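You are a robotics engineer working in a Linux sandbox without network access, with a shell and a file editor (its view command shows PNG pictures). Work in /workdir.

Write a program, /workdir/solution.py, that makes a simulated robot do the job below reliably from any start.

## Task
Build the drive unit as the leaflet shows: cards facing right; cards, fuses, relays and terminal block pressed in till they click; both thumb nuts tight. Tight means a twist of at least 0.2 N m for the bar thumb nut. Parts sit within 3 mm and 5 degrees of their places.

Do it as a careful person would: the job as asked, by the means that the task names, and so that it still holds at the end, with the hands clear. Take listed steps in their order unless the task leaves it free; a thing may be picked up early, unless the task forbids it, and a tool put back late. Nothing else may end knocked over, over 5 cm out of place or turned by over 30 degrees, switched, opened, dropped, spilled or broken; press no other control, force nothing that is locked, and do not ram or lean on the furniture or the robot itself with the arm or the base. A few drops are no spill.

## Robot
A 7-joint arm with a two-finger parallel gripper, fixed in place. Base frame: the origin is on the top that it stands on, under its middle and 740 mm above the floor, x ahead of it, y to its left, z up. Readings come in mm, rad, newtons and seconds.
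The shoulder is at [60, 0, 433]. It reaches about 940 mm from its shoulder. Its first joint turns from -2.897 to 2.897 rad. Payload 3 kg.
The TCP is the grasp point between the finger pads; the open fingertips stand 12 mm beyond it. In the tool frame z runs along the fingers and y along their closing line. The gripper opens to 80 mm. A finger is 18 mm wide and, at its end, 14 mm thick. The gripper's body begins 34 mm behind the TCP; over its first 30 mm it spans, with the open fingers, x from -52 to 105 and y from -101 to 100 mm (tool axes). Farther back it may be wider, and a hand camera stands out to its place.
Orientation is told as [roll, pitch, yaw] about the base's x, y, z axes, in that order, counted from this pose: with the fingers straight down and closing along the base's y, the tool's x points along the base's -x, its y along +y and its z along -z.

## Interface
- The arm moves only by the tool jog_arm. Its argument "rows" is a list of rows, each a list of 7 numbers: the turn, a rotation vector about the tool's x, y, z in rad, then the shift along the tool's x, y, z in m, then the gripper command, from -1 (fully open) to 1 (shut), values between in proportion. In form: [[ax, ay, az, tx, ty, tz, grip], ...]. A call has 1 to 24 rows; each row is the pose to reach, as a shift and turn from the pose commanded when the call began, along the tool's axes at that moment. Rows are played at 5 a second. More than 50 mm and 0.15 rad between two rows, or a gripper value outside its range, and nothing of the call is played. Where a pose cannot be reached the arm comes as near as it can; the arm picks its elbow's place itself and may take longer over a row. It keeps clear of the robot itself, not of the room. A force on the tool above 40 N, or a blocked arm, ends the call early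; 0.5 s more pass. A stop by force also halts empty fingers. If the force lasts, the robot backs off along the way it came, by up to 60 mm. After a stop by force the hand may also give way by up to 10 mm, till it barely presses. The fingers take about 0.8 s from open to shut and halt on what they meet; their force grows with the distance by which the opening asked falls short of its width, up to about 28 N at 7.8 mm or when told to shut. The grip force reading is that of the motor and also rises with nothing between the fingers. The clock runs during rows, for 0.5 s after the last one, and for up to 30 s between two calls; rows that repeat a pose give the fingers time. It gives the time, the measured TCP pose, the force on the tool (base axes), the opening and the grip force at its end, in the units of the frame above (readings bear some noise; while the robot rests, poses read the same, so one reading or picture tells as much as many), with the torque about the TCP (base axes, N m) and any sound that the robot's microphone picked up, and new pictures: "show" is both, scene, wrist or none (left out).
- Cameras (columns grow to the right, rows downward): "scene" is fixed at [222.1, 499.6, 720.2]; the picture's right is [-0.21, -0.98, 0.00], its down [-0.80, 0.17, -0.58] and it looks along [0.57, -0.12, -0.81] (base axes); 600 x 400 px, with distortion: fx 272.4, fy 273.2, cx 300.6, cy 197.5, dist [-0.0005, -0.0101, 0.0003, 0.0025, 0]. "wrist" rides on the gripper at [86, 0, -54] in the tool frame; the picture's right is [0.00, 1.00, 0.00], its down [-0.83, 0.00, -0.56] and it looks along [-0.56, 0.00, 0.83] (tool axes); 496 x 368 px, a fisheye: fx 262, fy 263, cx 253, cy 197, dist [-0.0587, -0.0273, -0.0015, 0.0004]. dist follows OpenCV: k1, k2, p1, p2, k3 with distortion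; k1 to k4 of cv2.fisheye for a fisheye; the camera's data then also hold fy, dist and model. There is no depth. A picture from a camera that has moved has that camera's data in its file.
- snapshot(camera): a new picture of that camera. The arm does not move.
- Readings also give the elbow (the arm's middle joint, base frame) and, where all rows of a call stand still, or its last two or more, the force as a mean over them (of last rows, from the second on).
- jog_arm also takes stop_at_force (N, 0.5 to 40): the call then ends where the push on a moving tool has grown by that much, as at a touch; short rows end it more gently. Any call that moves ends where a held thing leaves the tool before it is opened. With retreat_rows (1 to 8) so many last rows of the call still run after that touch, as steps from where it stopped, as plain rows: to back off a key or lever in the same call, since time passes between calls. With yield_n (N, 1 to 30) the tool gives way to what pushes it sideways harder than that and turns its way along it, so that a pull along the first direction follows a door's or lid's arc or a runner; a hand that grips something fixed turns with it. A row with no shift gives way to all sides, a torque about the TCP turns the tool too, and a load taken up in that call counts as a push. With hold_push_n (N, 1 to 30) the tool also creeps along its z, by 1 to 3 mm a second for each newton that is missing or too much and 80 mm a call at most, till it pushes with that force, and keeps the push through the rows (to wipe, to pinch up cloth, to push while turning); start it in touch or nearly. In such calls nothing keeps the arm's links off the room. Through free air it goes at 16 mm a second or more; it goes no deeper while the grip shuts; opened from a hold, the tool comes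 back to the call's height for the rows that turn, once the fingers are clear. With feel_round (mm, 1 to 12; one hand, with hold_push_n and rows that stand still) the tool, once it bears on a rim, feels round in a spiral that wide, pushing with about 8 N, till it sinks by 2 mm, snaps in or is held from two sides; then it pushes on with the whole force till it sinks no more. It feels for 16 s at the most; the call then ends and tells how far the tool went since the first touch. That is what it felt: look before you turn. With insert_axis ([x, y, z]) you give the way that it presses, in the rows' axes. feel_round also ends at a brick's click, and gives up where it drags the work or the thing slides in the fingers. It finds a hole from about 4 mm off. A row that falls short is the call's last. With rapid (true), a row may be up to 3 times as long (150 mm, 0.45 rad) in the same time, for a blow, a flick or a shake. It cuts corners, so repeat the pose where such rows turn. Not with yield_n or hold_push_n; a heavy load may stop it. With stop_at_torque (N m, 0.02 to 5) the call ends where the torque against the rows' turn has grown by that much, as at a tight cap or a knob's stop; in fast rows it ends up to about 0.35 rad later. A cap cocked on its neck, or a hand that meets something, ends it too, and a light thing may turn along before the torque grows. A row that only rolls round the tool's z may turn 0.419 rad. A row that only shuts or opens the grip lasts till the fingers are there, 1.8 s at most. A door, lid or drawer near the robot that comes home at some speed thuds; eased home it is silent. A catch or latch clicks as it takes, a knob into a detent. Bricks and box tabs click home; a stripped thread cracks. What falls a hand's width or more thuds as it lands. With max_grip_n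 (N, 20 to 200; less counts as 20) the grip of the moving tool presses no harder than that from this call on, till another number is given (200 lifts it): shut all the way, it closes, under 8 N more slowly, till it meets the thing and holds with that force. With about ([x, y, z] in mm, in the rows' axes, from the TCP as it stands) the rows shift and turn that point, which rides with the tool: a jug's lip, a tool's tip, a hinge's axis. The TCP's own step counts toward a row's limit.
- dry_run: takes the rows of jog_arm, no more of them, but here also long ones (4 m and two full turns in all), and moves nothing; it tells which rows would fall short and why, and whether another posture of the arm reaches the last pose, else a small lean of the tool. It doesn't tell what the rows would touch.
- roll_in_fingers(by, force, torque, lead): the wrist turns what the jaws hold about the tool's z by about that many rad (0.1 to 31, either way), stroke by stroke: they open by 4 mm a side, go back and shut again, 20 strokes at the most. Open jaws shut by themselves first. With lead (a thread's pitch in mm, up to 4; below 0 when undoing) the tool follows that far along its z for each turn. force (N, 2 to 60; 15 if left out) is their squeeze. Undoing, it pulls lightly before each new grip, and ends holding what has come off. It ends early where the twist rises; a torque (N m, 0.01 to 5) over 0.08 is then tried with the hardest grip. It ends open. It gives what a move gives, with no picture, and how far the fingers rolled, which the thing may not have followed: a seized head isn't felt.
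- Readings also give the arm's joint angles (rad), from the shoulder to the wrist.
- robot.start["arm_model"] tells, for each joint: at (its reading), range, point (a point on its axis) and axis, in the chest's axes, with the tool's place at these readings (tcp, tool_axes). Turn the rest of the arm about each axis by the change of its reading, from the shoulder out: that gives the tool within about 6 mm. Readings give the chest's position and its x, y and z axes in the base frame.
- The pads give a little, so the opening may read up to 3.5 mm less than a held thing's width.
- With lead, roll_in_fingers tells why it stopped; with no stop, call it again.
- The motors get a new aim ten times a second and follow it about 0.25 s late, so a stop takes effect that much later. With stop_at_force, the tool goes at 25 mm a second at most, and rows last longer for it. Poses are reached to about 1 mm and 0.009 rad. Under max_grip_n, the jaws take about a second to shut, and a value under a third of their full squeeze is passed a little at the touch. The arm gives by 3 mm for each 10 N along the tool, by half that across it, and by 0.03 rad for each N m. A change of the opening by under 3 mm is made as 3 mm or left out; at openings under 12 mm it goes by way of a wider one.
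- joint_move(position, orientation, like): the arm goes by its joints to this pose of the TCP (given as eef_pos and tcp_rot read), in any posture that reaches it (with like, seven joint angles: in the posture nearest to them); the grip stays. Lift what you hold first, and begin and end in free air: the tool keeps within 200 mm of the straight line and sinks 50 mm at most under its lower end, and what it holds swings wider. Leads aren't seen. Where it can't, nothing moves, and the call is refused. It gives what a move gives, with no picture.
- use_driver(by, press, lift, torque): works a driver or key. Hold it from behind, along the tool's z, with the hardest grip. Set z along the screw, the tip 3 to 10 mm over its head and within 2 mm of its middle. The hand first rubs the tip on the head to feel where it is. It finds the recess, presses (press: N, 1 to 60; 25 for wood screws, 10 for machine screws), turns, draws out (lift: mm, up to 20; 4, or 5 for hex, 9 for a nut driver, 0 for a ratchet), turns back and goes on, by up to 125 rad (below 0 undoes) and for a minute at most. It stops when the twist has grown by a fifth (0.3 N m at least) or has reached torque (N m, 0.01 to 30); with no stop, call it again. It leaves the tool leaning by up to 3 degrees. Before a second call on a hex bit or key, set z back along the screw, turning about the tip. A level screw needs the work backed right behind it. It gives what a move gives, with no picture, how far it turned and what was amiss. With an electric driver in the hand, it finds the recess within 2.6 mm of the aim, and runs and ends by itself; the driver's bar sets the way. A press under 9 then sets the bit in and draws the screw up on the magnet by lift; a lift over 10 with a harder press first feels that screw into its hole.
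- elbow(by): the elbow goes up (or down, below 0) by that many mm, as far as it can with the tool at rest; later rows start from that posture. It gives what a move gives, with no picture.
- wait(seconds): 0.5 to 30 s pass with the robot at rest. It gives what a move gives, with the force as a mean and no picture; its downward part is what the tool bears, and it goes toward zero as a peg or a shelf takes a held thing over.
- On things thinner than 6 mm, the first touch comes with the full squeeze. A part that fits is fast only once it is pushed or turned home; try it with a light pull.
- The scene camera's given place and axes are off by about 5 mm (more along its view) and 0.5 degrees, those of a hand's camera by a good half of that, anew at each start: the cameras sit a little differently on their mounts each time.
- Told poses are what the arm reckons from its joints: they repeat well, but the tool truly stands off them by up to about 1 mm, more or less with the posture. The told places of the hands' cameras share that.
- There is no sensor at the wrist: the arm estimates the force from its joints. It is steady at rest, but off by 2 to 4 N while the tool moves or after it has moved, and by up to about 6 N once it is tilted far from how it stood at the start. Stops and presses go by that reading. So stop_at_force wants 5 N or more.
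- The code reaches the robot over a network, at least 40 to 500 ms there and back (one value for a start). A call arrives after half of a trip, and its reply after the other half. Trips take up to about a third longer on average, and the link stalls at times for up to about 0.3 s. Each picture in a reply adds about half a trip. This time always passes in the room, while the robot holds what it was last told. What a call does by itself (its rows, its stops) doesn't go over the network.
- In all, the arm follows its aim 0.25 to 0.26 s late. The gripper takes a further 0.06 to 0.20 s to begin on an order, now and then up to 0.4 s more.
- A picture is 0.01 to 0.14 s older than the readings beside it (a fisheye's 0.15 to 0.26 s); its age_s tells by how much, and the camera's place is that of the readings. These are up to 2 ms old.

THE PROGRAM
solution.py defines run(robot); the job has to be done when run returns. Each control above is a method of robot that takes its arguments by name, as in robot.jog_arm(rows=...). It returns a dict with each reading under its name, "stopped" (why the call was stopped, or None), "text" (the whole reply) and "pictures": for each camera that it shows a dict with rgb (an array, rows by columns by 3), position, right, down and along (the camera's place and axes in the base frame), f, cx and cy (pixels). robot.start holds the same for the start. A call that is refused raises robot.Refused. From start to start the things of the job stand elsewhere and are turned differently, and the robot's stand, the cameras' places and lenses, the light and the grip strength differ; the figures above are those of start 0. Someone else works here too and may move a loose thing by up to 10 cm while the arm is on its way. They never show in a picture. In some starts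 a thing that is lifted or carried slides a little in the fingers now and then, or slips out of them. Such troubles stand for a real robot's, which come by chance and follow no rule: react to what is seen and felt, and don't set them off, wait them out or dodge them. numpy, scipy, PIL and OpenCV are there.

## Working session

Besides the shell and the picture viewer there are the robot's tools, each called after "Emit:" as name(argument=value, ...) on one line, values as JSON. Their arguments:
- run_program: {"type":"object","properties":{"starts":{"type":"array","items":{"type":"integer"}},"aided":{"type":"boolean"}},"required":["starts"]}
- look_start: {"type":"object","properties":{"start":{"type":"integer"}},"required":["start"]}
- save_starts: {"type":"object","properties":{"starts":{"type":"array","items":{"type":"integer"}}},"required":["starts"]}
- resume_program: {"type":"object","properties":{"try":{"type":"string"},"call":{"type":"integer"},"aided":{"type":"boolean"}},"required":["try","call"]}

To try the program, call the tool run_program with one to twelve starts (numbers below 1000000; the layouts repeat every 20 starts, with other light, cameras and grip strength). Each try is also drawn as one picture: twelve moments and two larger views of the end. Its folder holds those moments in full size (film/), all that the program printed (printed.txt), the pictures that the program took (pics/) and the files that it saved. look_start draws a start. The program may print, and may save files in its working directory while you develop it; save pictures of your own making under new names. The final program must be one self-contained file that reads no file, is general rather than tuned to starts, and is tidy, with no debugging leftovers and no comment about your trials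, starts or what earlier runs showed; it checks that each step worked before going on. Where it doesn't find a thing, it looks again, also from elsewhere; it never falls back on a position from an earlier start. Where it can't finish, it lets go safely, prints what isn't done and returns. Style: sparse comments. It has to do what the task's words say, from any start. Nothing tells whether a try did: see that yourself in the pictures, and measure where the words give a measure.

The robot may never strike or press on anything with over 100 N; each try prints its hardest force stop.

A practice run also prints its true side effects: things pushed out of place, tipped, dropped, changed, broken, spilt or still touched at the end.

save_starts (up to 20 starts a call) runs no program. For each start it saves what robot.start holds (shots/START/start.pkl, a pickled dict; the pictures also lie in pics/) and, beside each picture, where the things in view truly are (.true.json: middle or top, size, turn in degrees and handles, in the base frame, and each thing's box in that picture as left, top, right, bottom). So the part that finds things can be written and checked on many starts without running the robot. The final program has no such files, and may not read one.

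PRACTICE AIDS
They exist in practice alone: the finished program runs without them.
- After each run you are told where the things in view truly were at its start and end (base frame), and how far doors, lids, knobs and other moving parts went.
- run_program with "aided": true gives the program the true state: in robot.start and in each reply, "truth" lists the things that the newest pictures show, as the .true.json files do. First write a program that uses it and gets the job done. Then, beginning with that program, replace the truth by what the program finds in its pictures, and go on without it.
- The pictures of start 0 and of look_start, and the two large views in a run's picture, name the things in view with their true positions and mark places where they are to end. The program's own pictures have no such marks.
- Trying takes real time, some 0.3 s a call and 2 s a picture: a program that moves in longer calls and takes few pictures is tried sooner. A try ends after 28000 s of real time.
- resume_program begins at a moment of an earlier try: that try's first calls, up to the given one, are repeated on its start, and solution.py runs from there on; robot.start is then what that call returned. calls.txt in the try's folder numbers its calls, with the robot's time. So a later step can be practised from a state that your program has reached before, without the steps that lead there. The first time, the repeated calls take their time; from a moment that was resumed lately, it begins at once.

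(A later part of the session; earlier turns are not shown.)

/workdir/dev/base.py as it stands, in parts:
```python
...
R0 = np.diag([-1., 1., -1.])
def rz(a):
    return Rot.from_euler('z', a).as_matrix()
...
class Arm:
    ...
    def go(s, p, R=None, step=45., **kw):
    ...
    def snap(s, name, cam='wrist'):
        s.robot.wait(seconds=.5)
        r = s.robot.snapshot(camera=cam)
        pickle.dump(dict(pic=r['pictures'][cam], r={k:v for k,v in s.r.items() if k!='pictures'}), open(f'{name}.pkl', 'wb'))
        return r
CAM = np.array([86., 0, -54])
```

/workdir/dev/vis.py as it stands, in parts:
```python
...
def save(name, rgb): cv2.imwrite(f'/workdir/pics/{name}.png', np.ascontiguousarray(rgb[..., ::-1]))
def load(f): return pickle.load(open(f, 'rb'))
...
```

View /workdir/pics/a.png

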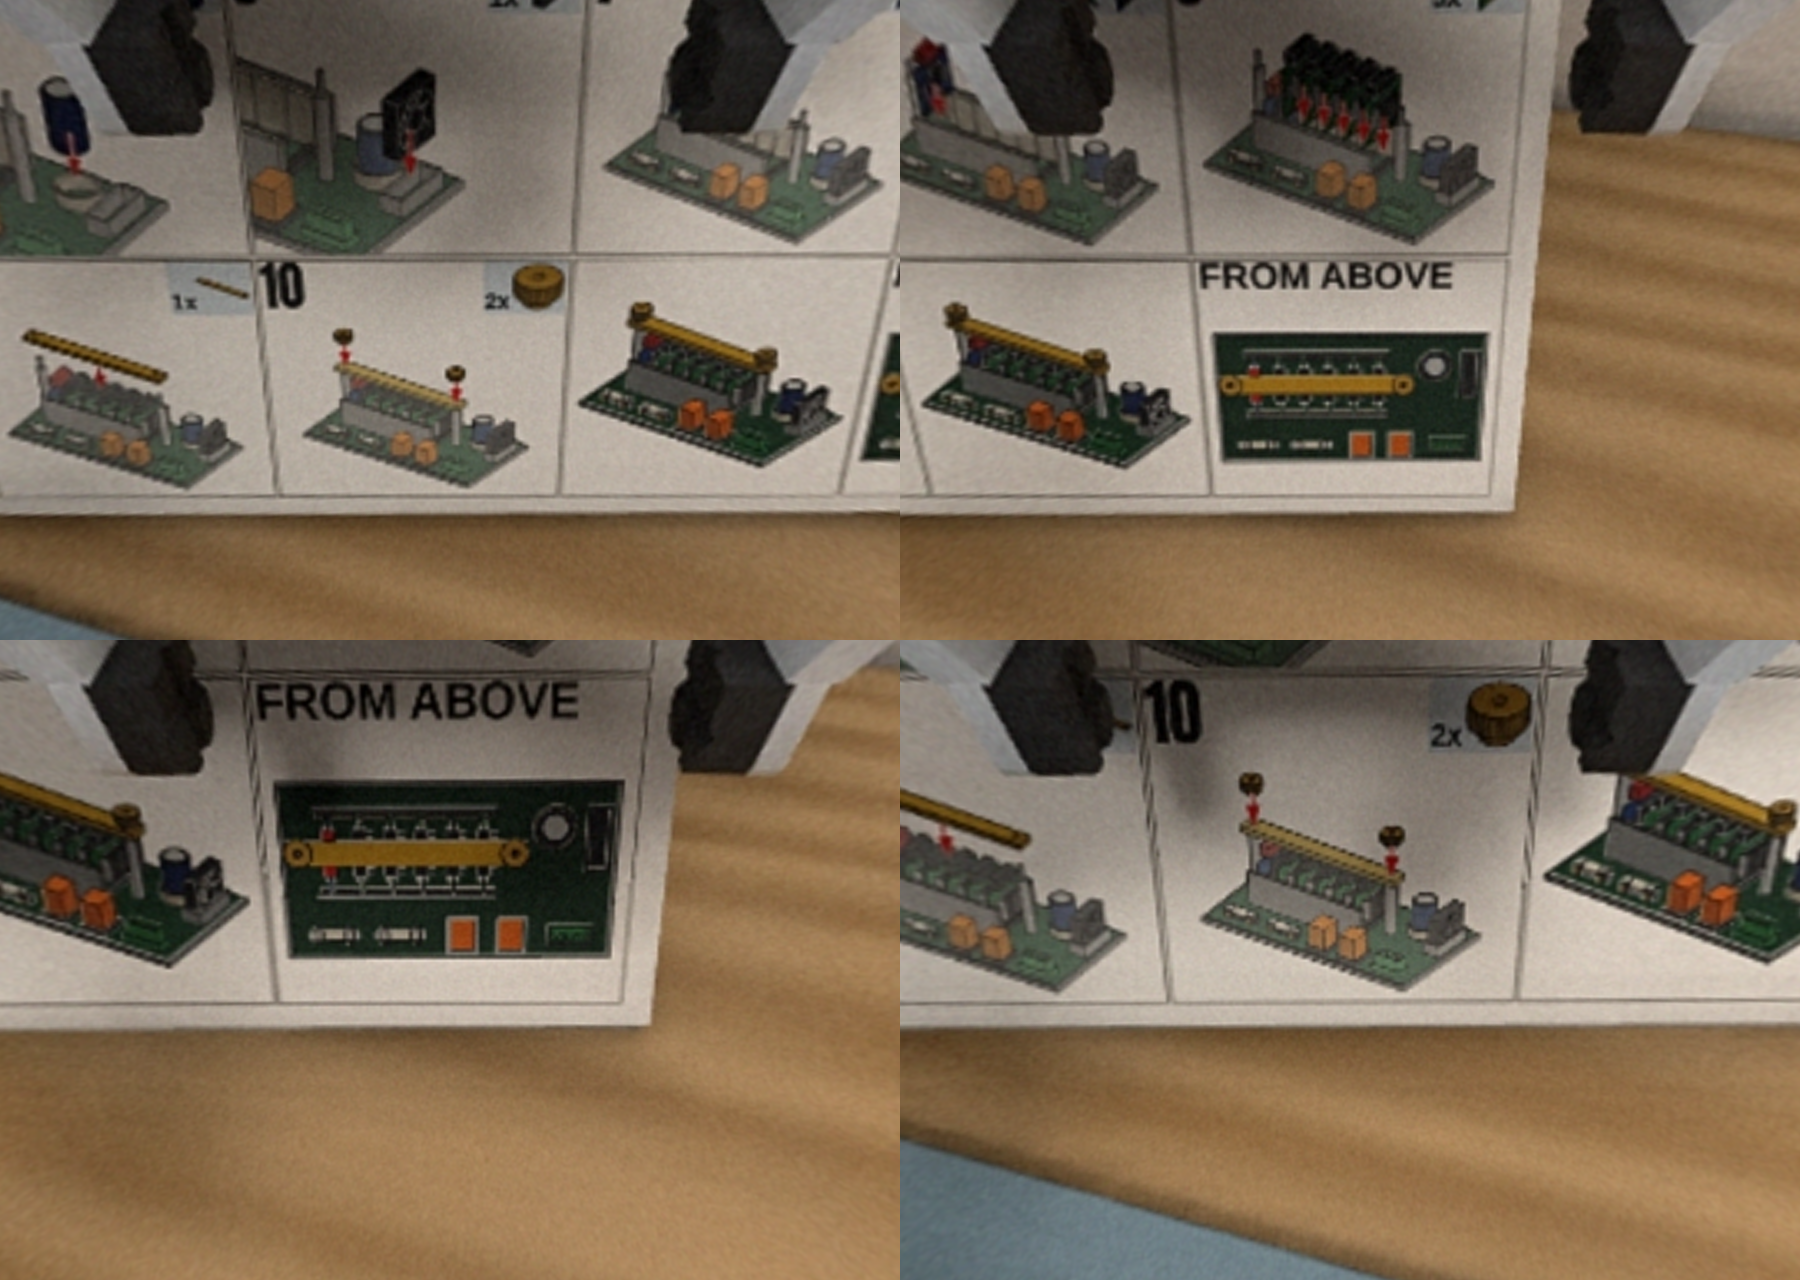

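View /workdir/pics/b0.png

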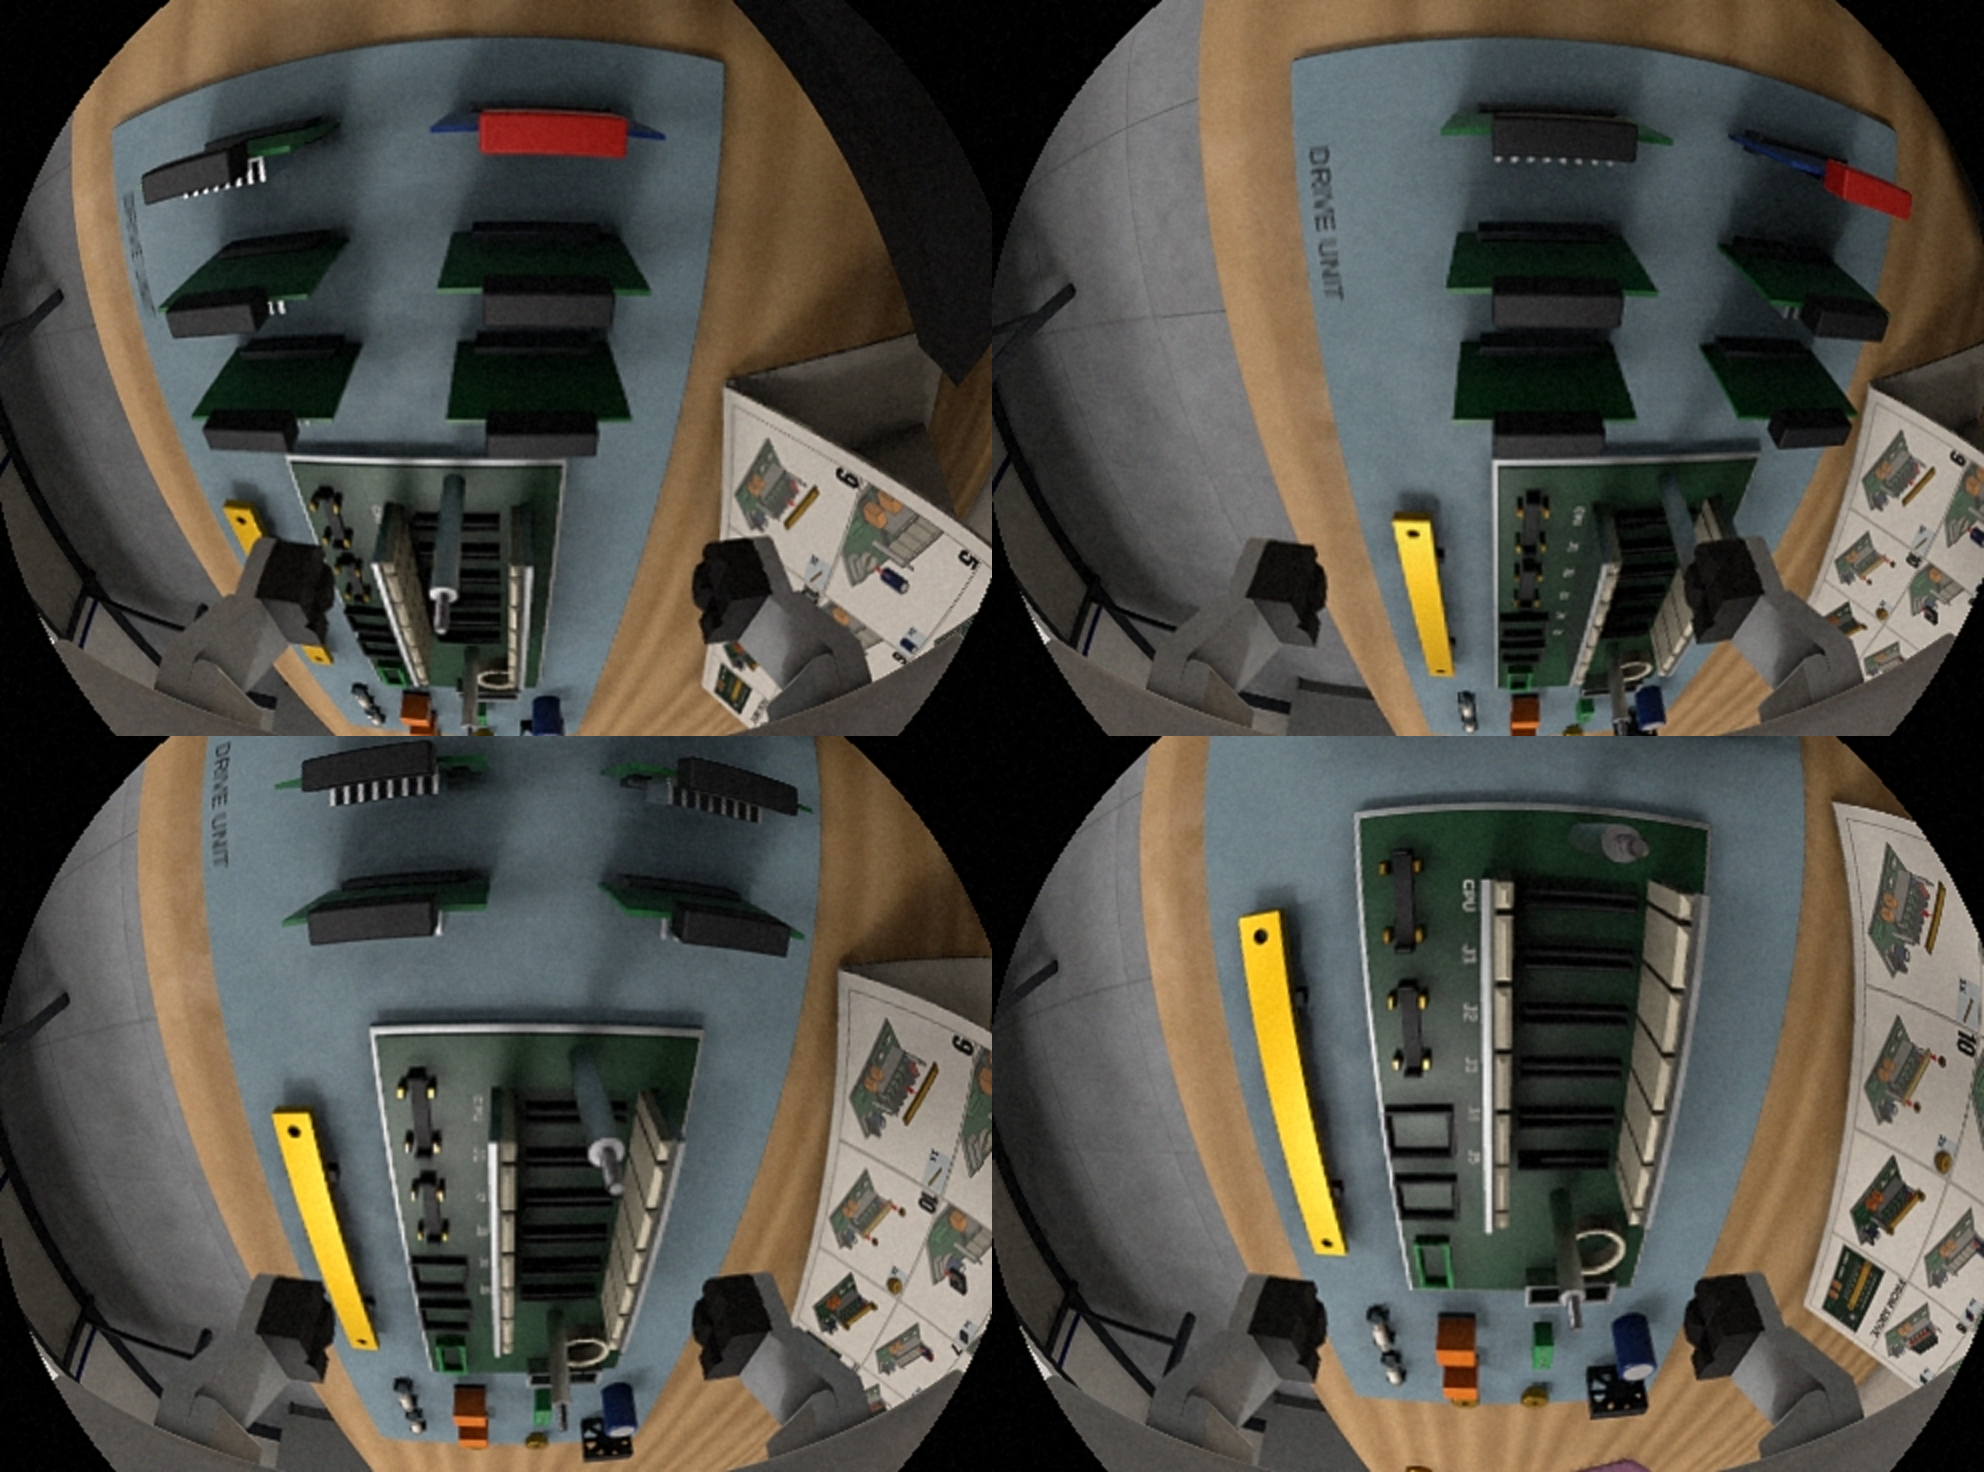

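View /workdir/pics/b1.png

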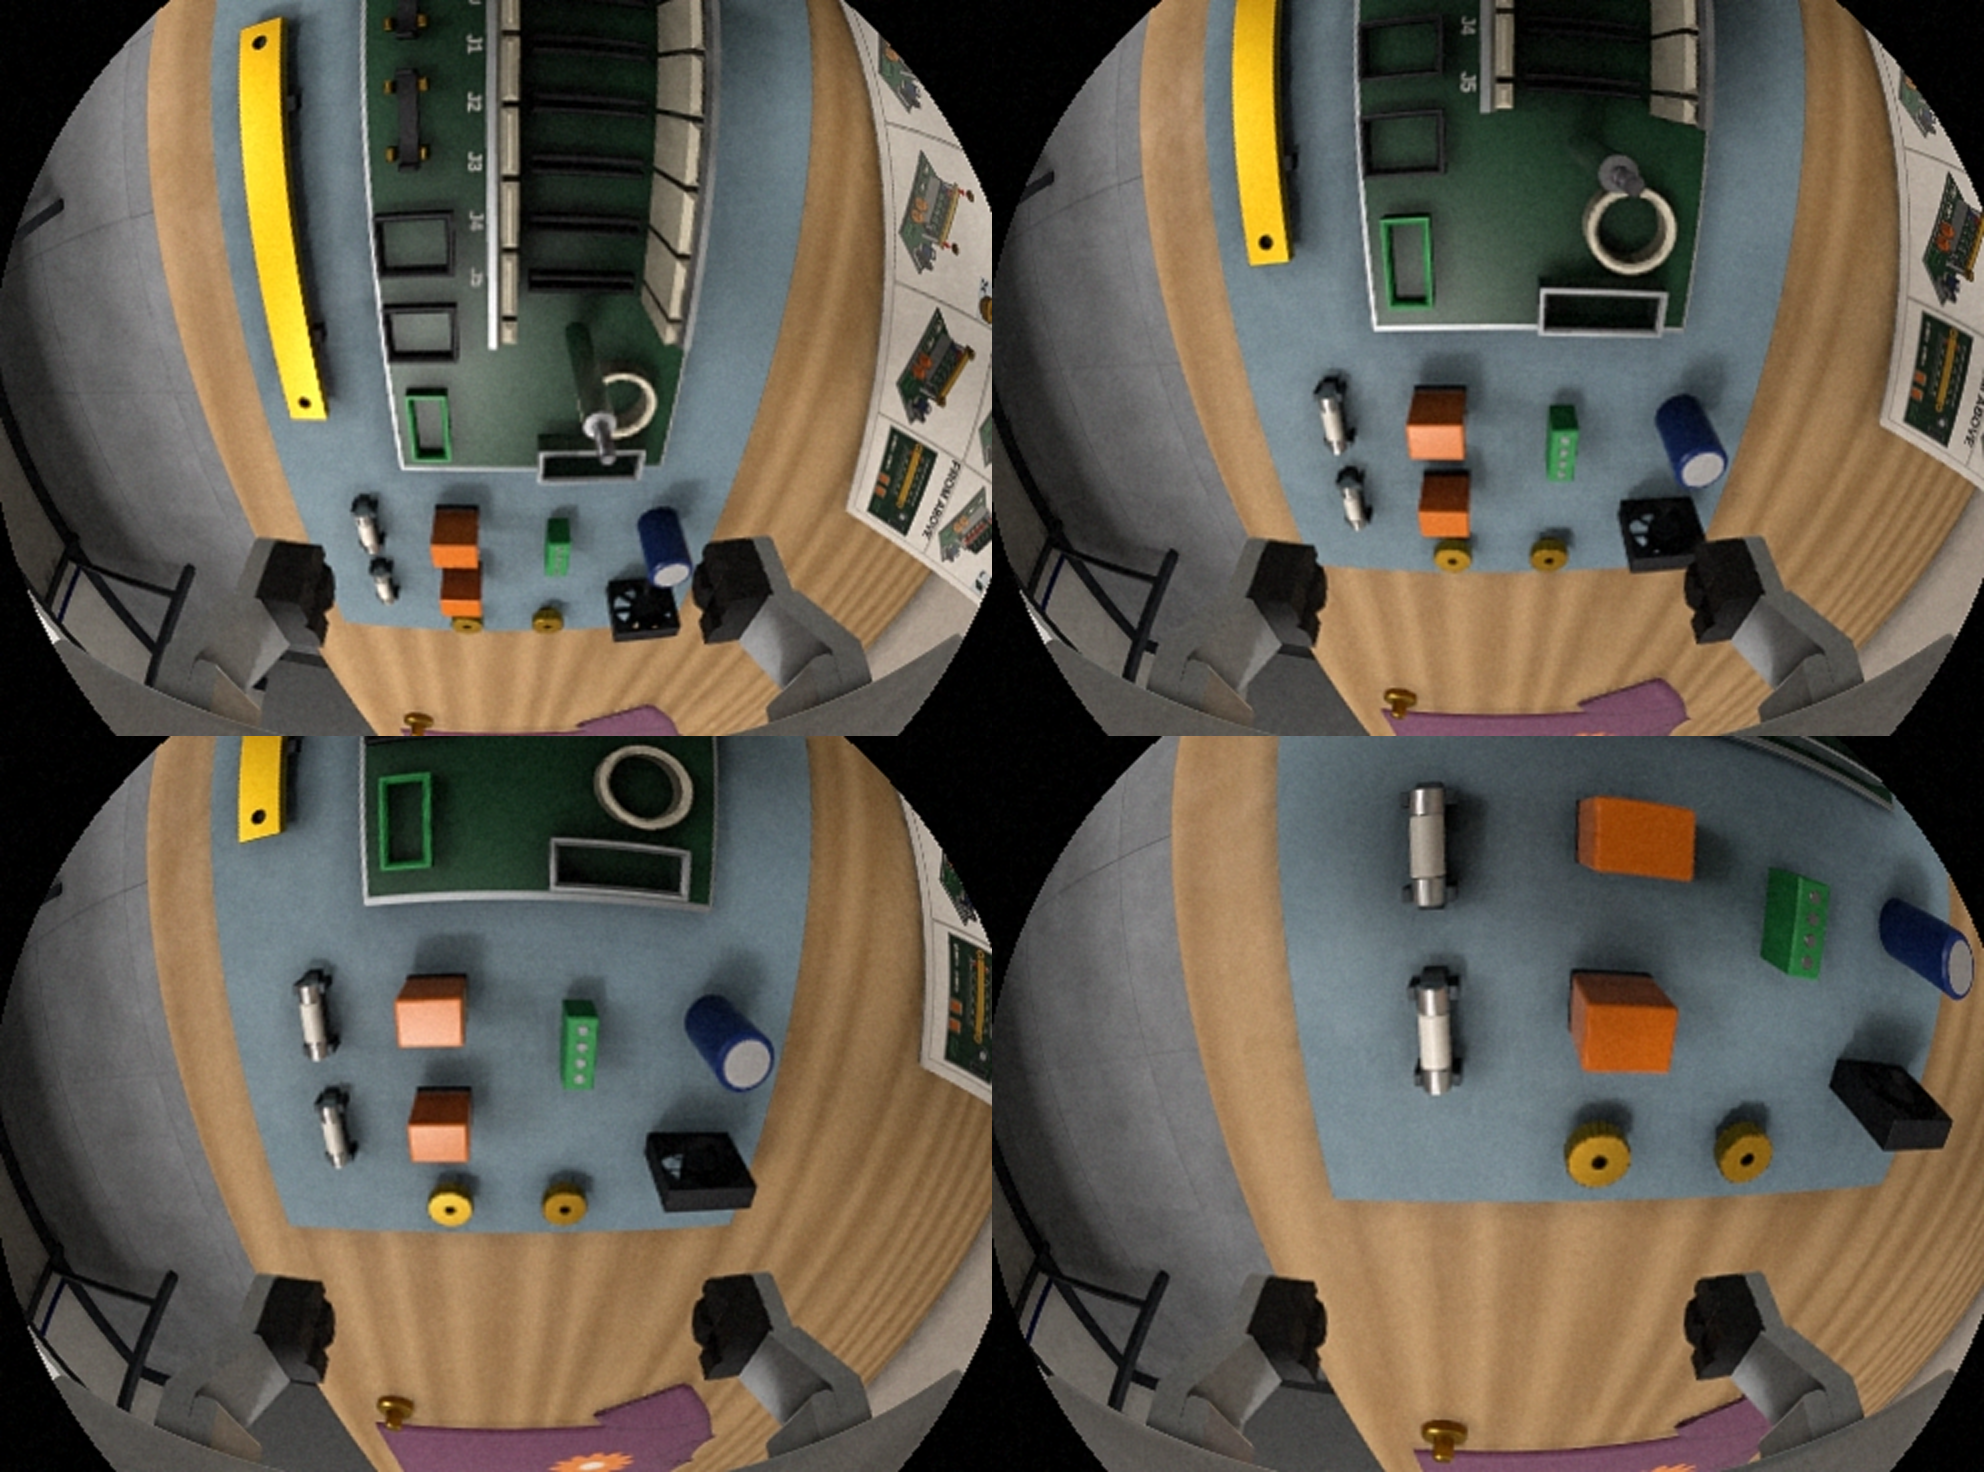

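View /workdir/pics/b2.png

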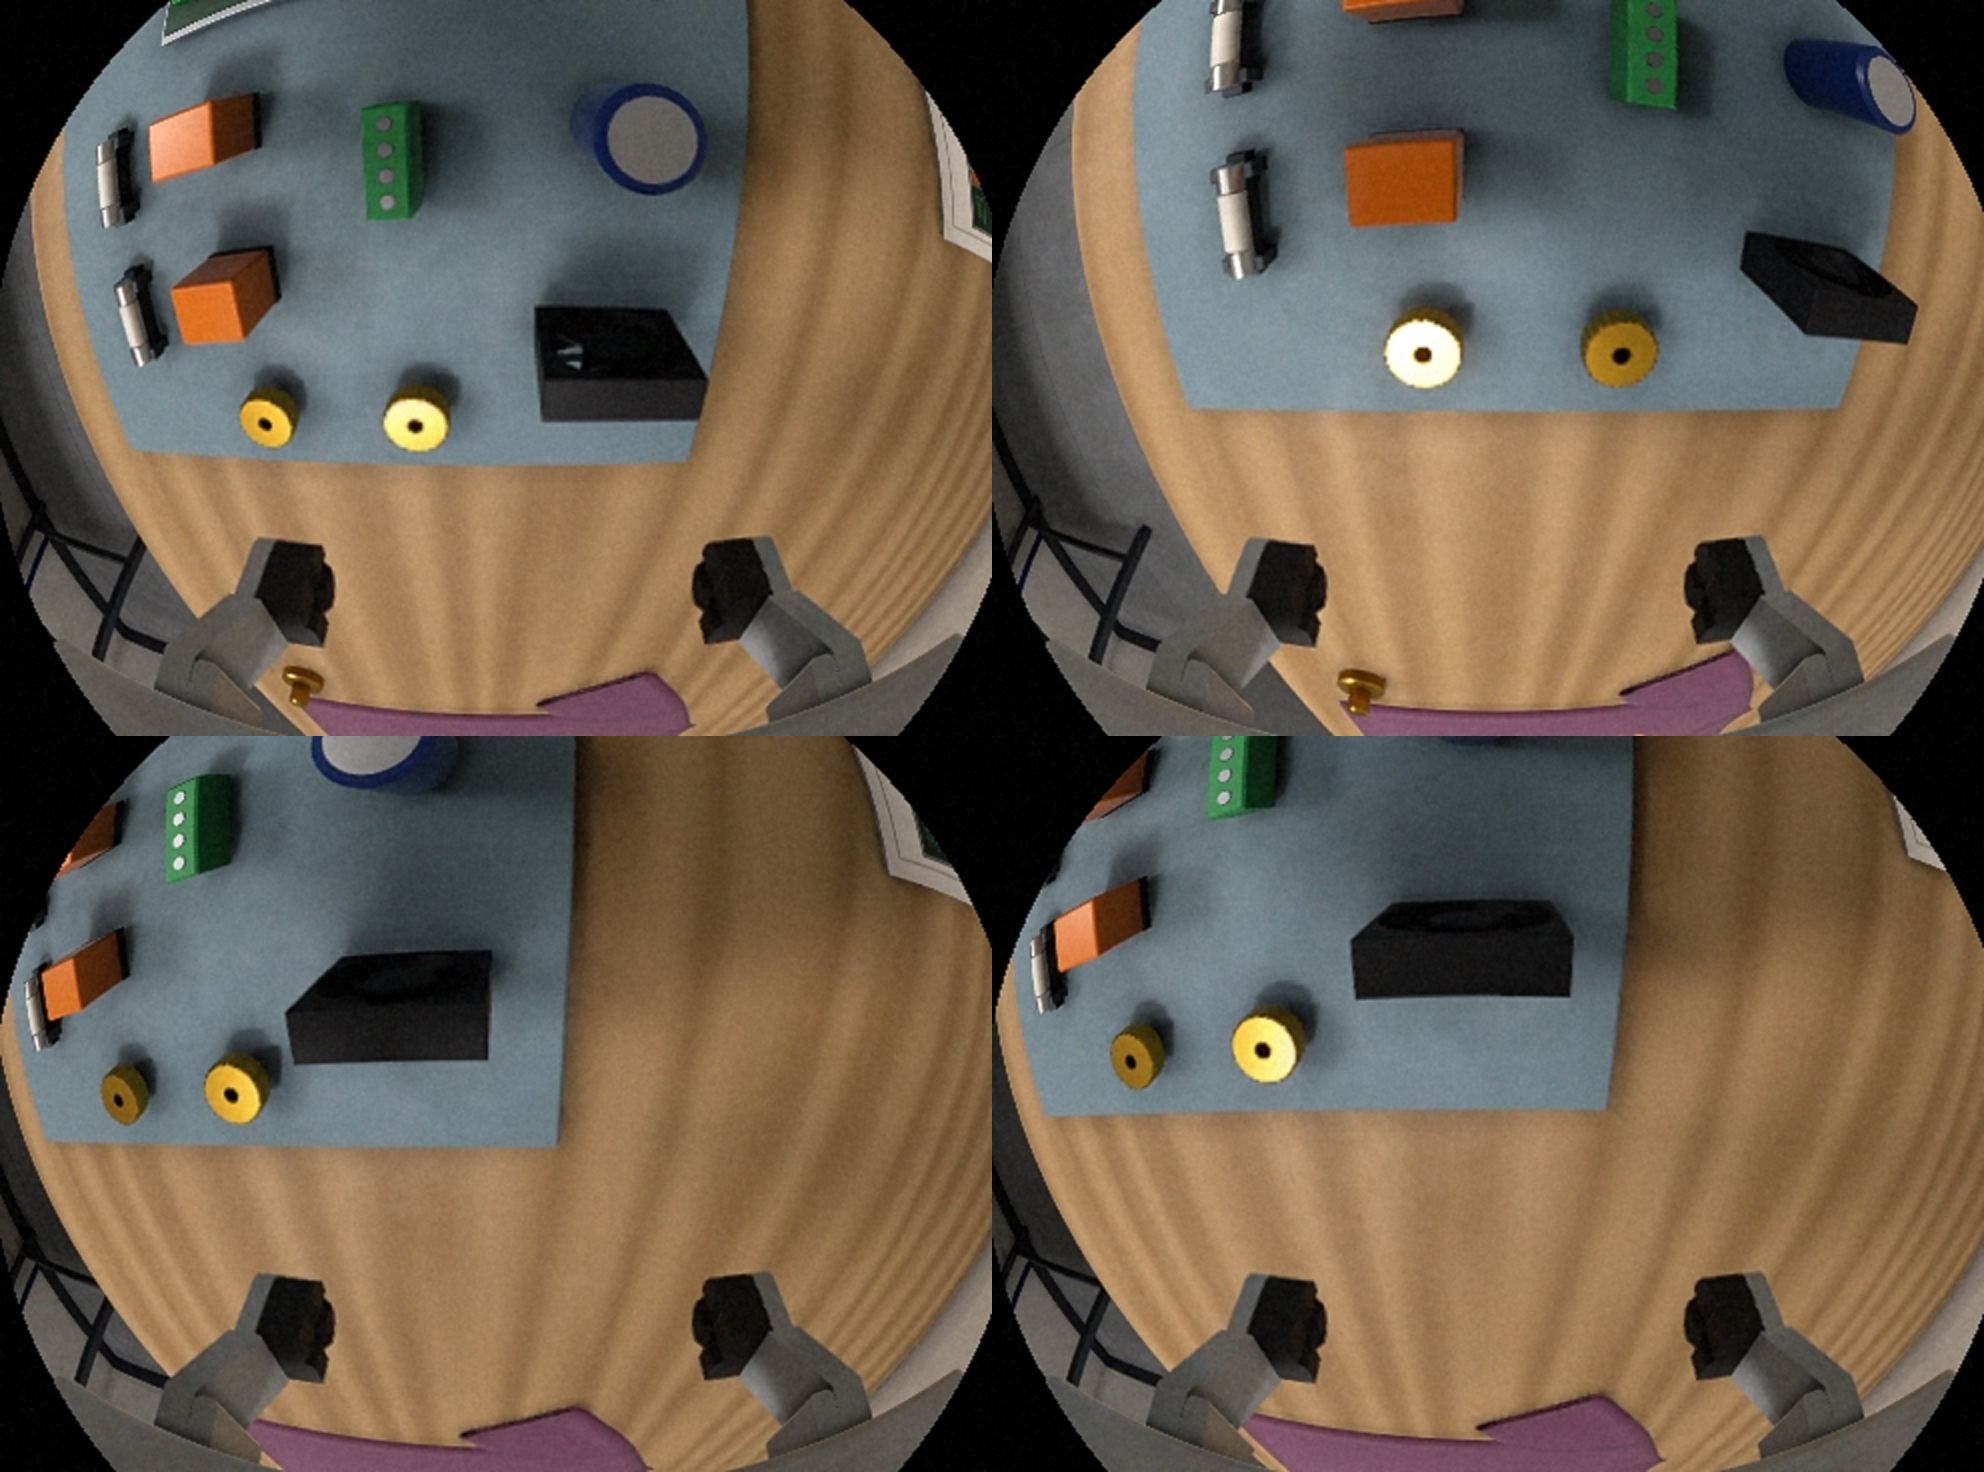

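```bash
cd /workdir; python3 -c "
import pickle,glob,json
seen={}
for f in sorted(glob.glob('runs/00[34]*/*.pkl')):
    d=pickle.load(open(f,'rb'))
    t=d['r'].get('truth')
    if t:
        for x in (t['things'] if isinstance(t,dict) else t):
            seen.setdefault(x['name'],x)
for v in seen.values(): print(v)
print(d['r'].keys())
print(d['r']['text'])
"; ls runs/004_start11/pics | head; ls runs/002_start7/pics; ls runs
```

```text
{'name': 'smoothing capacitor', 'centre': [571.0, 434.0, 32.0], 'size': [30.0, 30.0, 48.0], 'yaw': 45.0, 'tilt': 0, 'foot_top_z': [8.0, 56.0]}
{'name': 'cooling fan', 'centre': [624.0, 487.0, 33.0], 'size': [15.0, 50.0, 50.0], 'yaw': 45.0, 'tilt': 0, 'foot_top_z': [8.0, 58.0]}
{'name': 'card clamp bar', 'centre': [576.0, 139.0, 20.0], 'size': [213.0, 22.0, 8.0], 'yaw': 45.0, 'tilt': 0, 'foot_top_z': [16.0, 24.0]}
{'name': 'cartridge fuse', 'centre': [705.0, 292.0, 21.0], 'size': [38.0, 10.0, 10.0], 'yaw': 45.0, 'tilt': 0, 'foot_top_z': [16.0, 26.0]}
{'name': 'brake relay', 'centre': [659.0, 331.0, 26.0], 'size': [22.0, 28.0, 36.0], 'yaw': 45.0, 'tilt': 0, 'foot_top_z': [8.0, 44.0]}
{'name': 'terminal block', 'centre': [627.0, 391.0, 20.0], 'size': [36.0, 14.0, 24.0], 'yaw': 45.0, 'tilt': 0, 'foot_top_z': [8.0, 32.0]}
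{'name': 'processor card', 'centre': [225.0, 45.0, 44.0], 'size': [12.0, 70.0, 72.0], 'yaw': 45.0, 'tilt': 2, 'foot_top_z': [8.0, 80.0]}
{'name': 'axis driver card', 'centre': [264.0, 84.0, 44.0], 'size': [18.0, 70.0, 72.0], 'yaw': 45.0, 'tilt': 3, 'foot_top_z': [7.0, 80.0]}
{'name': 'bar thumb nut', 'centre': [744.0, 416.0, 16.0], 'size': [26.0, 26.0, 16.0], 'yaw': 45.0, 'tilt': 0, 'foot_top_z': [8.0, 24.0]}
{'name': 'drive unit leaflet', 'centre': [265.0, 439.0, 133.0], 'size': [420.0, 193.0, 265.0], 'yaw': 60.0, 'tilt': 0, 'foot_top_z': [0.0, 265.0]}
{'name': 'drive unit chassis', 'centre': [488.0, 226.0, 60.0], 'size': [296.0, 156.0, 103.0], 'yaw': 45.0, 'tilt': 0, 'foot_top_z': [8.0, 111.0]}
{'name': 'drive kit board', 'centre': [496.0, 218.0, 12.0], 'size': [700.0, 300.0, 24.0], 'yaw': 45.0, 'tilt': 0, 'foot_top_z': [0.0, 24.0]}
dict_keys(['stopped', 'text', 'time', 'eef_pos', 'tcp_rot', 'ft_force', 'ft_torque', 'grip_width', 'finger_force', 'joint angles', 'elbow', "joints allow a turn about the tool's z of", 'chest position', 'chest axes', 'truth'])
time: 25.7
eef_pos: [333.7, 341.7, 109.5]
tcp_rot: [-0.005, -0.14, 2.615]
ft_force: [1.1, -4.3, -0.4]
ft_torque: [0.59, -0.02, 0.24]
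grip_width: 79.9
finger_force: 0.0
joint angles: [1.114, 0.457, -0.145, 2.48, 0.773, 0.293, -2.384]
elbow: [165.0, 184.9, 681.1]
joints allow a turn about the tool's z of: [4.712, -2.618]
chest position: [0.0, -0.0, 432.8]
chest axes: [[1.0, 0.0, 0.0], [0.0, 1.0, 0.0], [0.0, 0.0, 1.0]]
000_scene.json
000_scene.png
000_wrist.json
000_wrist.png
007_wrist.json
007_wrist.png
011_wrist.json
011_wrist.png
014_wrist.json
014_wrist.png
000_scene.json
000_scene.png
000_wrist.json
000_wrist.png
002_start7
003_start11
004_start11
```

```bash
cd /workdir; cat > dev/e3.py <<'EOF'
def run(robot):
    a = Arm(robot)
    a.go([a.p[0], a.p[1], 330])
    K = rz(0.); o = np.array([505., -185.5, 0])
    a.go(o + [0,0,330], K @ R0)
    k = 0
    def view(tx, ty, tz, yaw, tilt, dist):
        nonlocal k
        R = K @ rz(np.radians(yaw)) @ Rot.from_euler('y', np.radians(tilt)).as_matrix() @ R0
        al = R @ np.array([-.56, 0, .83])
        cam = o + K @ np.array([tx, ty, tz]) - al * dist
        p = cam - R @ CAM
        a.go([a.p[0], a.p[1], max(a.p[2], 190)]); a.go([p[0], p[1], max(p[2], 190)], R); a.go(p)
        a.snap(f'v{k:02d}'); print(k, (tx,ty,tz,yaw,tilt), a.r['eef_pos'], a.p.round(1), a.r['joint angles']); k += 1
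    for yaw in (-90, 0, 90):
        for tx in (-80, 0, 90):
            view(tx, 0, 20, yaw, 20, 190)
    for tx in (90, 0, -90):
        view(tx, -30, 20, 90, -15, 170)
    view(-90, -52, 20, 90, 25, 140)
    view(50, -52, 20, 90, 25, 140)
    view(110, 40, 20, 90, 15, 150)
    view(60, 0, 20, 160, 10, 220)
    view(-60, 0, 20, 160, 10, 220)
    view(-250, -55, 50, 90, 0, 170)
    view(-250, -55, 50, 150, 0, 170)
    view(230, -70, 20, 90, -15, 130)
    view(300, 0, 20, 90, -15, 130)
    a.go(a.p + [0,0,200])
    sc = robot.start['pictures']['scene']
    p = sc['position'] + sc['along'] * 330
    print(p, sc['along'])
EOF
cat dev/base.py dev/e3.py > solution.py; python3 -c "
import pickle
for i in range(20):
    s=pickle.load(open(f'shots/{i}/start.pkl','rb'))['pictures']
    w=s['wrist'];c=s['scene']
    print(i,w['f'],w['fy'],w['cx'],w['cy'],w['dist'],'|',c['f'],c['position'],c['along'])
"
```

```text
0 262.0 263.0 253.0 197.0 [-0.0587 -0.0273 -0.0015  0.0004] | 272.4 [222.1 499.6 720.2] [ 0.5701 -0.1198 -0.8128]
1 262.0 263.0 253.0 197.0 [-0.0587 -0.0273 -0.0015  0.0004] | 319.7 [ 400.6 -497.5  720.6] [ 0.1903  0.689  -0.6994]
2 262.0 263.0 253.0 197.0 [-0.0587 -0.0273 -0.0015  0.0004] | 258.5 [ 401.7 -497.8  720.9] [ 0.4803  0.6362 -0.6038]
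3 262.0 263.0 253.0 197.0 [-0.0587 -0.0273 -0.0015  0.0004] | 323.6 [221.5 498.  720.5] [ 0.4393 -0.5588 -0.7034]
4 262.0 263.0 253.0 197.0 [-0.0587 -0.0273 -0.0015  0.0004] | 236.7 [220.4 497.4 560.6] [ 0.1387 -0.7191 -0.6809]
5 262.0 263.0 253.0 197.0 [-0.0587 -0.0273 -0.0015  0.0004] | 246.1 [ 220.8 -499.2  719.6] [ 0.2128  0.2182 -0.9524]
6 262.0 263.0 253.0 197.0 [-0.0587 -0.0273 -0.0015  0.0004] | 276.1 [ 398.4 -497.9  720.7] [-0.4721  0.5788 -0.6649]
7 262.0 263.0 253.0 197.0 [-0.0587 -0.0273 -0.0015  0.0004] | 318.9 [ 399.1 -497.8  720.4] [-0.254   0.6341 -0.7303]
8 262.0 263.0 253.0 197.0 [-0.0587 -0.0273 -0.0015  0.0004] | 321.2 [400.9 499.  719.7] [ 0.2428 -0.2741 -0.9305]
9 262.0 263.0 253.0 197.0 [-0.0587 -0.0273 -0.0015  0.0004] | 319.2 [ 398.6 -497.4  721.2] [-0.3942  0.7559 -0.5227]
10 262.0 263.0 253.0 197.0 [-0.0587 -0.0273 -0.0015  0.0004] | 279.6 [221.8 498.3 720.4] [ 0.5116 -0.4673 -0.721 ]
11 262.0 263.0 253.0 197.0 [-0.0587 -0.0273 -0.0015  0.0004] | 249.6 [ 400.2 -495.6  720.3] [ 0.0467  0.8585 -0.5107]
12 262.0 263.0 253.0 197.0 [-0.0587 -0.0273 -0.0015  0.0004] | 282.1 [220.8 497.7 720.4] [ 0.2357 -0.6412 -0.7303]
13 262.0 263.0 253.0 197.0 [-0.0587 -0.0273 -0.0015  0.0004] | 297.1 [221.  497.7 560.6] [ 0.2831 -0.6716 -0.6846]
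14 262.0 263.0 253.0 197.0 [-0.0587 -0.0273 -0.0015  0.0004] | 248.0 [ 222.  -498.3  560.5] [ 0.5475  0.4618 -0.6979]
15 262.0 263.0 253.0 197.0 [-0.0587 -0.0273 -0.0015  0.0004] | 277.2 [ 219.7 -647.6  720.4] [-0.0822  0.6514 -0.7542]
16 262.0 263.0 253.0 197.0 [-0.0587 -0.0273 -0.0015  0.0004] | 321.2 [ 220.9 -497.8  720.5] [ 0.253   0.623  -0.7402]
17 262.0 263.0 253.0 197.0 [-0.0587 -0.0273 -0.0015  0.0004] | 325.3 [221.4 498.7 720.1] [ 0.3962 -0.387  -0.8326]
18 262.0 263.0 253.0 197.0 [-0.0587 -0.0273 -0.0015  0.0004] | 248.5 [ 400.2 -497.   721.1] [ 0.0378  0.8434 -0.5359]
19 262.0 263.0 253.0 197.0 [-0.0587 -0.0273 -0.0015  0.0004] | 294.0 [222.  498.2 720.8] [ 0.5601 -0.5116 -0.6516]
```

Emit:
run_program(starts=[5], aided=true)

```text
start 5: the program ran to its end; ended at 123 s after 108 calls; force stops 2, the hardest at 40 N; side effects: none; picture: runs/005_start5/film.png
truly, at the start (base frame, mm): smoothing capacitor middle [710.0, -97.0, 32.0], turned 0.0 degrees; cooling fan middle [785.0, -97.0, 33.0], turned 0.0 degrees; card clamp bar middle [505.0, -309.0, 20.0], turned 0.0 degrees; cartridge fuse middle [705.0, -292.0, 21.0], turned 0.0 degrees; cartridge fuse middle [770.0, -292.0, 21.0], turned 0.0 degrees; brake relay middle [700.0, -232.0, 26.0], turned 0.0 degrees; brake relay middle [760.0, -232.0, 26.0], turned 0.0 degrees; terminal block middle [720.0, -167.0, 20.0], turned 0.0 degrees; processor card middle [191.0, -127.0, 44.0], turned 0.0 degrees; axis driver card middle [246.0, -127.0, 44.0], turned 0.0 degrees; axis driver card middle [298.0, -127.0, 44.0], turned 0.0 degrees; axis driver card middle [194.0, -242.0, 44.0], turned 0.0 degrees; axis driver card middle [246.0, -242.0, 44.0], turned 0.0 degrees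; axis driver card middle [298.0, -242.0, 44.0], turned 0.0 degrees; bar thumb nut middle [820.0, -232.0, 16.0], turned 0.0 degrees; bar thumb nut middle [820.0, -167.0, 16.0], turned 0.0 degrees
truly, at the end (base frame, mm): smoothing capacitor middle [710.0, -97.0, 32.0], turned 0.0 degrees; cooling fan middle [785.0, -97.0, 33.0], turned 0.0 degrees; card clamp bar middle [505.0, -309.0, 20.0], turned 0.0 degrees; cartridge fuse middle [705.0, -292.0, 21.0], turned 0.0 degrees; cartridge fuse middle [770.0, -292.0, 21.0], turned 0.0 degrees; brake relay middle [700.0, -232.0, 26.0], turned 0.0 degrees; brake relay middle [760.0, -232.0, 26.0], turned 0.0 degrees; terminal block middle [720.0, -167.0, 20.0], turned 0.0 degrees; processor card middle [191.0, -127.0, 44.0], turned 0.0 degrees; axis driver card middle [246.0, -127.0, 44.0], turned 0.0 degrees; axis driver card middle [298.0, -127.0, 44.0], turned 0.0 degrees; axis driver card middle [194.0, -242.0, 44.0], turned 0.0 degrees; axis driver card middle [246.0, -242.0, 44.0], turned 0.0 degrees; axis driver card middle [298.0, -242.0, 44.0], turned 0.0 degrees; bar thumb nut middle [820.0, -232.0, 16.0], turned 0.0 degrees; bar thumb nut middle [820.0, -167.0, 16.0], turned 0.0 degrees
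.5  124.4] [0.173, 0.504, -0.527, 2.388, 0.22, 0.658, -0.541]
4 (0, 0, 20, 0, 20) [520.9, -185.4, 124.4] [ 521.3 -185.5  124.4] [0.166, 0.637, -0.497, 2.122, 0.265, 0.806, -0.518]
5 (90, 0, 20, 0, 20) [611.9, -185.8, 124.9] [ 611.3 -185.5  124.4] [0.12, 0.812, -0.461, 1.765, 0.29, 0.991, -0.473]
STOP stopped in row 2: the force on the tool passed its limit at 40 N (the readings are from after the stop); the commanded pose is now the measured one
6 (-80, 0, 20, 90, 20) [423.8, -168.8, 125.2] [ 423.8 -168.8  125.2] [0.332, 0.466, -0.738, 2.651, -0.873, 0.037, -1.037]
7 (0, 0, 20, 90, 20) [505.0, -169.4, 124.6] [ 505.  -169.2  124.4] [0.215, 0.518, -0.532, 2.461, -0.55, 0.154, -1.274]
8 (90, 0, 20, 90, 20) [595.5, -169.7, 124.6] [ 595.  -169.2  124.4] [0.143, 0.632, -0.401, 2.18, -0.351, 0.318, -1.419]
9 (90, -30, 20, 90, -15) [595.2, -247.1, 102.6] [ 595.  -246.9  101.8] [-0.513, 0.728, 0.044, 1.911, 0.337, 0.651, -2.335]
10 (0, -30, 20, 90, -15) [505.1, -248.1, 102.1] [ 505.  -246.9  101.8] [-0.585, 0.586, 0.045, 2.197, 0.401, 0.529, -2.482]
11 (-90, -30, 20, 90, -15) [415.3, -247.2, 102.0] [ 415.  -246.9  101.8] [-0.679, 0.475, 0.052, 2.436, 0.464, 0.428, -2.648]
STOP stopped in row 3: the force on the tool passed its limit at 40 N (the readings are from after the stop); the commanded pose is now the measured one
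12 (-90, -52, 20, 90, 25) [415.7, -205.2, 78.0] [ 415.7 -205.2   78. ] [0.274, 0.744, -0.77, 2.403, -1.669, -0.079, -0.208]
13 (50, -52, 20, 90, 25) [555.2, -204.9, 77.6] [ 555.  -204.3   73.2] [0.091, 0.737, -0.443, 2.197, -0.7, 0.208, -1.119]
14 (110, 40, 20, 90, 15) [615.3, -124.5, 87.6] [ 615.  -125.3   87.6] [0.026, 0.709, -0.22, 2.091, -0.382, 0.337, -1.349]
15 (60, 0, 20, 160, 10) [578.1, -189.5, 153.6] [ 578.4 -190.4  153.1] [-0.574, 0.496, 0.171, 2.295, -0.394, 0.195, -2.843]
16 (-60, 0, 20, 160, 10) [458.6, -189.2, 153.2] [ 458.4 -190.4  153.1] [-0.634, 0.325, 0.084, 2.646, -0.487, -0.005, -2.864]
17 (-250, -55, 50, 90, 0) [255.1, -249.8, 137.7] [ 255.  -249.7  137.1] [-0.967, 0.194, -0.009, 2.932, -0.26, 0.012, -2.288]
18 (-250, -55, 50, 150, 0) [263.0, -244.9, 137.4] [ 263.  -245.1  137.1] [-0.913, 0.195, -0.017, 2.932, -0.201, 0.01, -3.349]
19 (230, -70, 20, 90, -15) [735.6, -255.8, 77.3] [ 735.  -256.7   75.5] [-0.569, 1.141, 0.23, 1.211, 0.028, 0.911, -2.049]
20 (300, 0, 20, 90, -15) [804.9, -185.3, 76.3] [ 805.  -186.7   75.5] [-0.408, 1.363, 0.244, 0.789, 0.002, 1.084, -1.92]
[ 291.024 -427.194  405.308] [ 0.2128  0.2182 -0.9524]
```

```bash
cd /workdir/dev; python3 -c "
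from vis import *
D='../runs/005_start5/'
ims=[cv2.resize(load(D+f'v{k:02d}.pkl')['pic']['rgb'],None,fx=2,fy=2,interpolation=cv2.INTER_CUBIC) for k in (11,9,12,17)]
save('a',np.vstack([np.hstack(ims[:2]),np.hstack(ims[2:])]))
"
```

```text
(no output)
```

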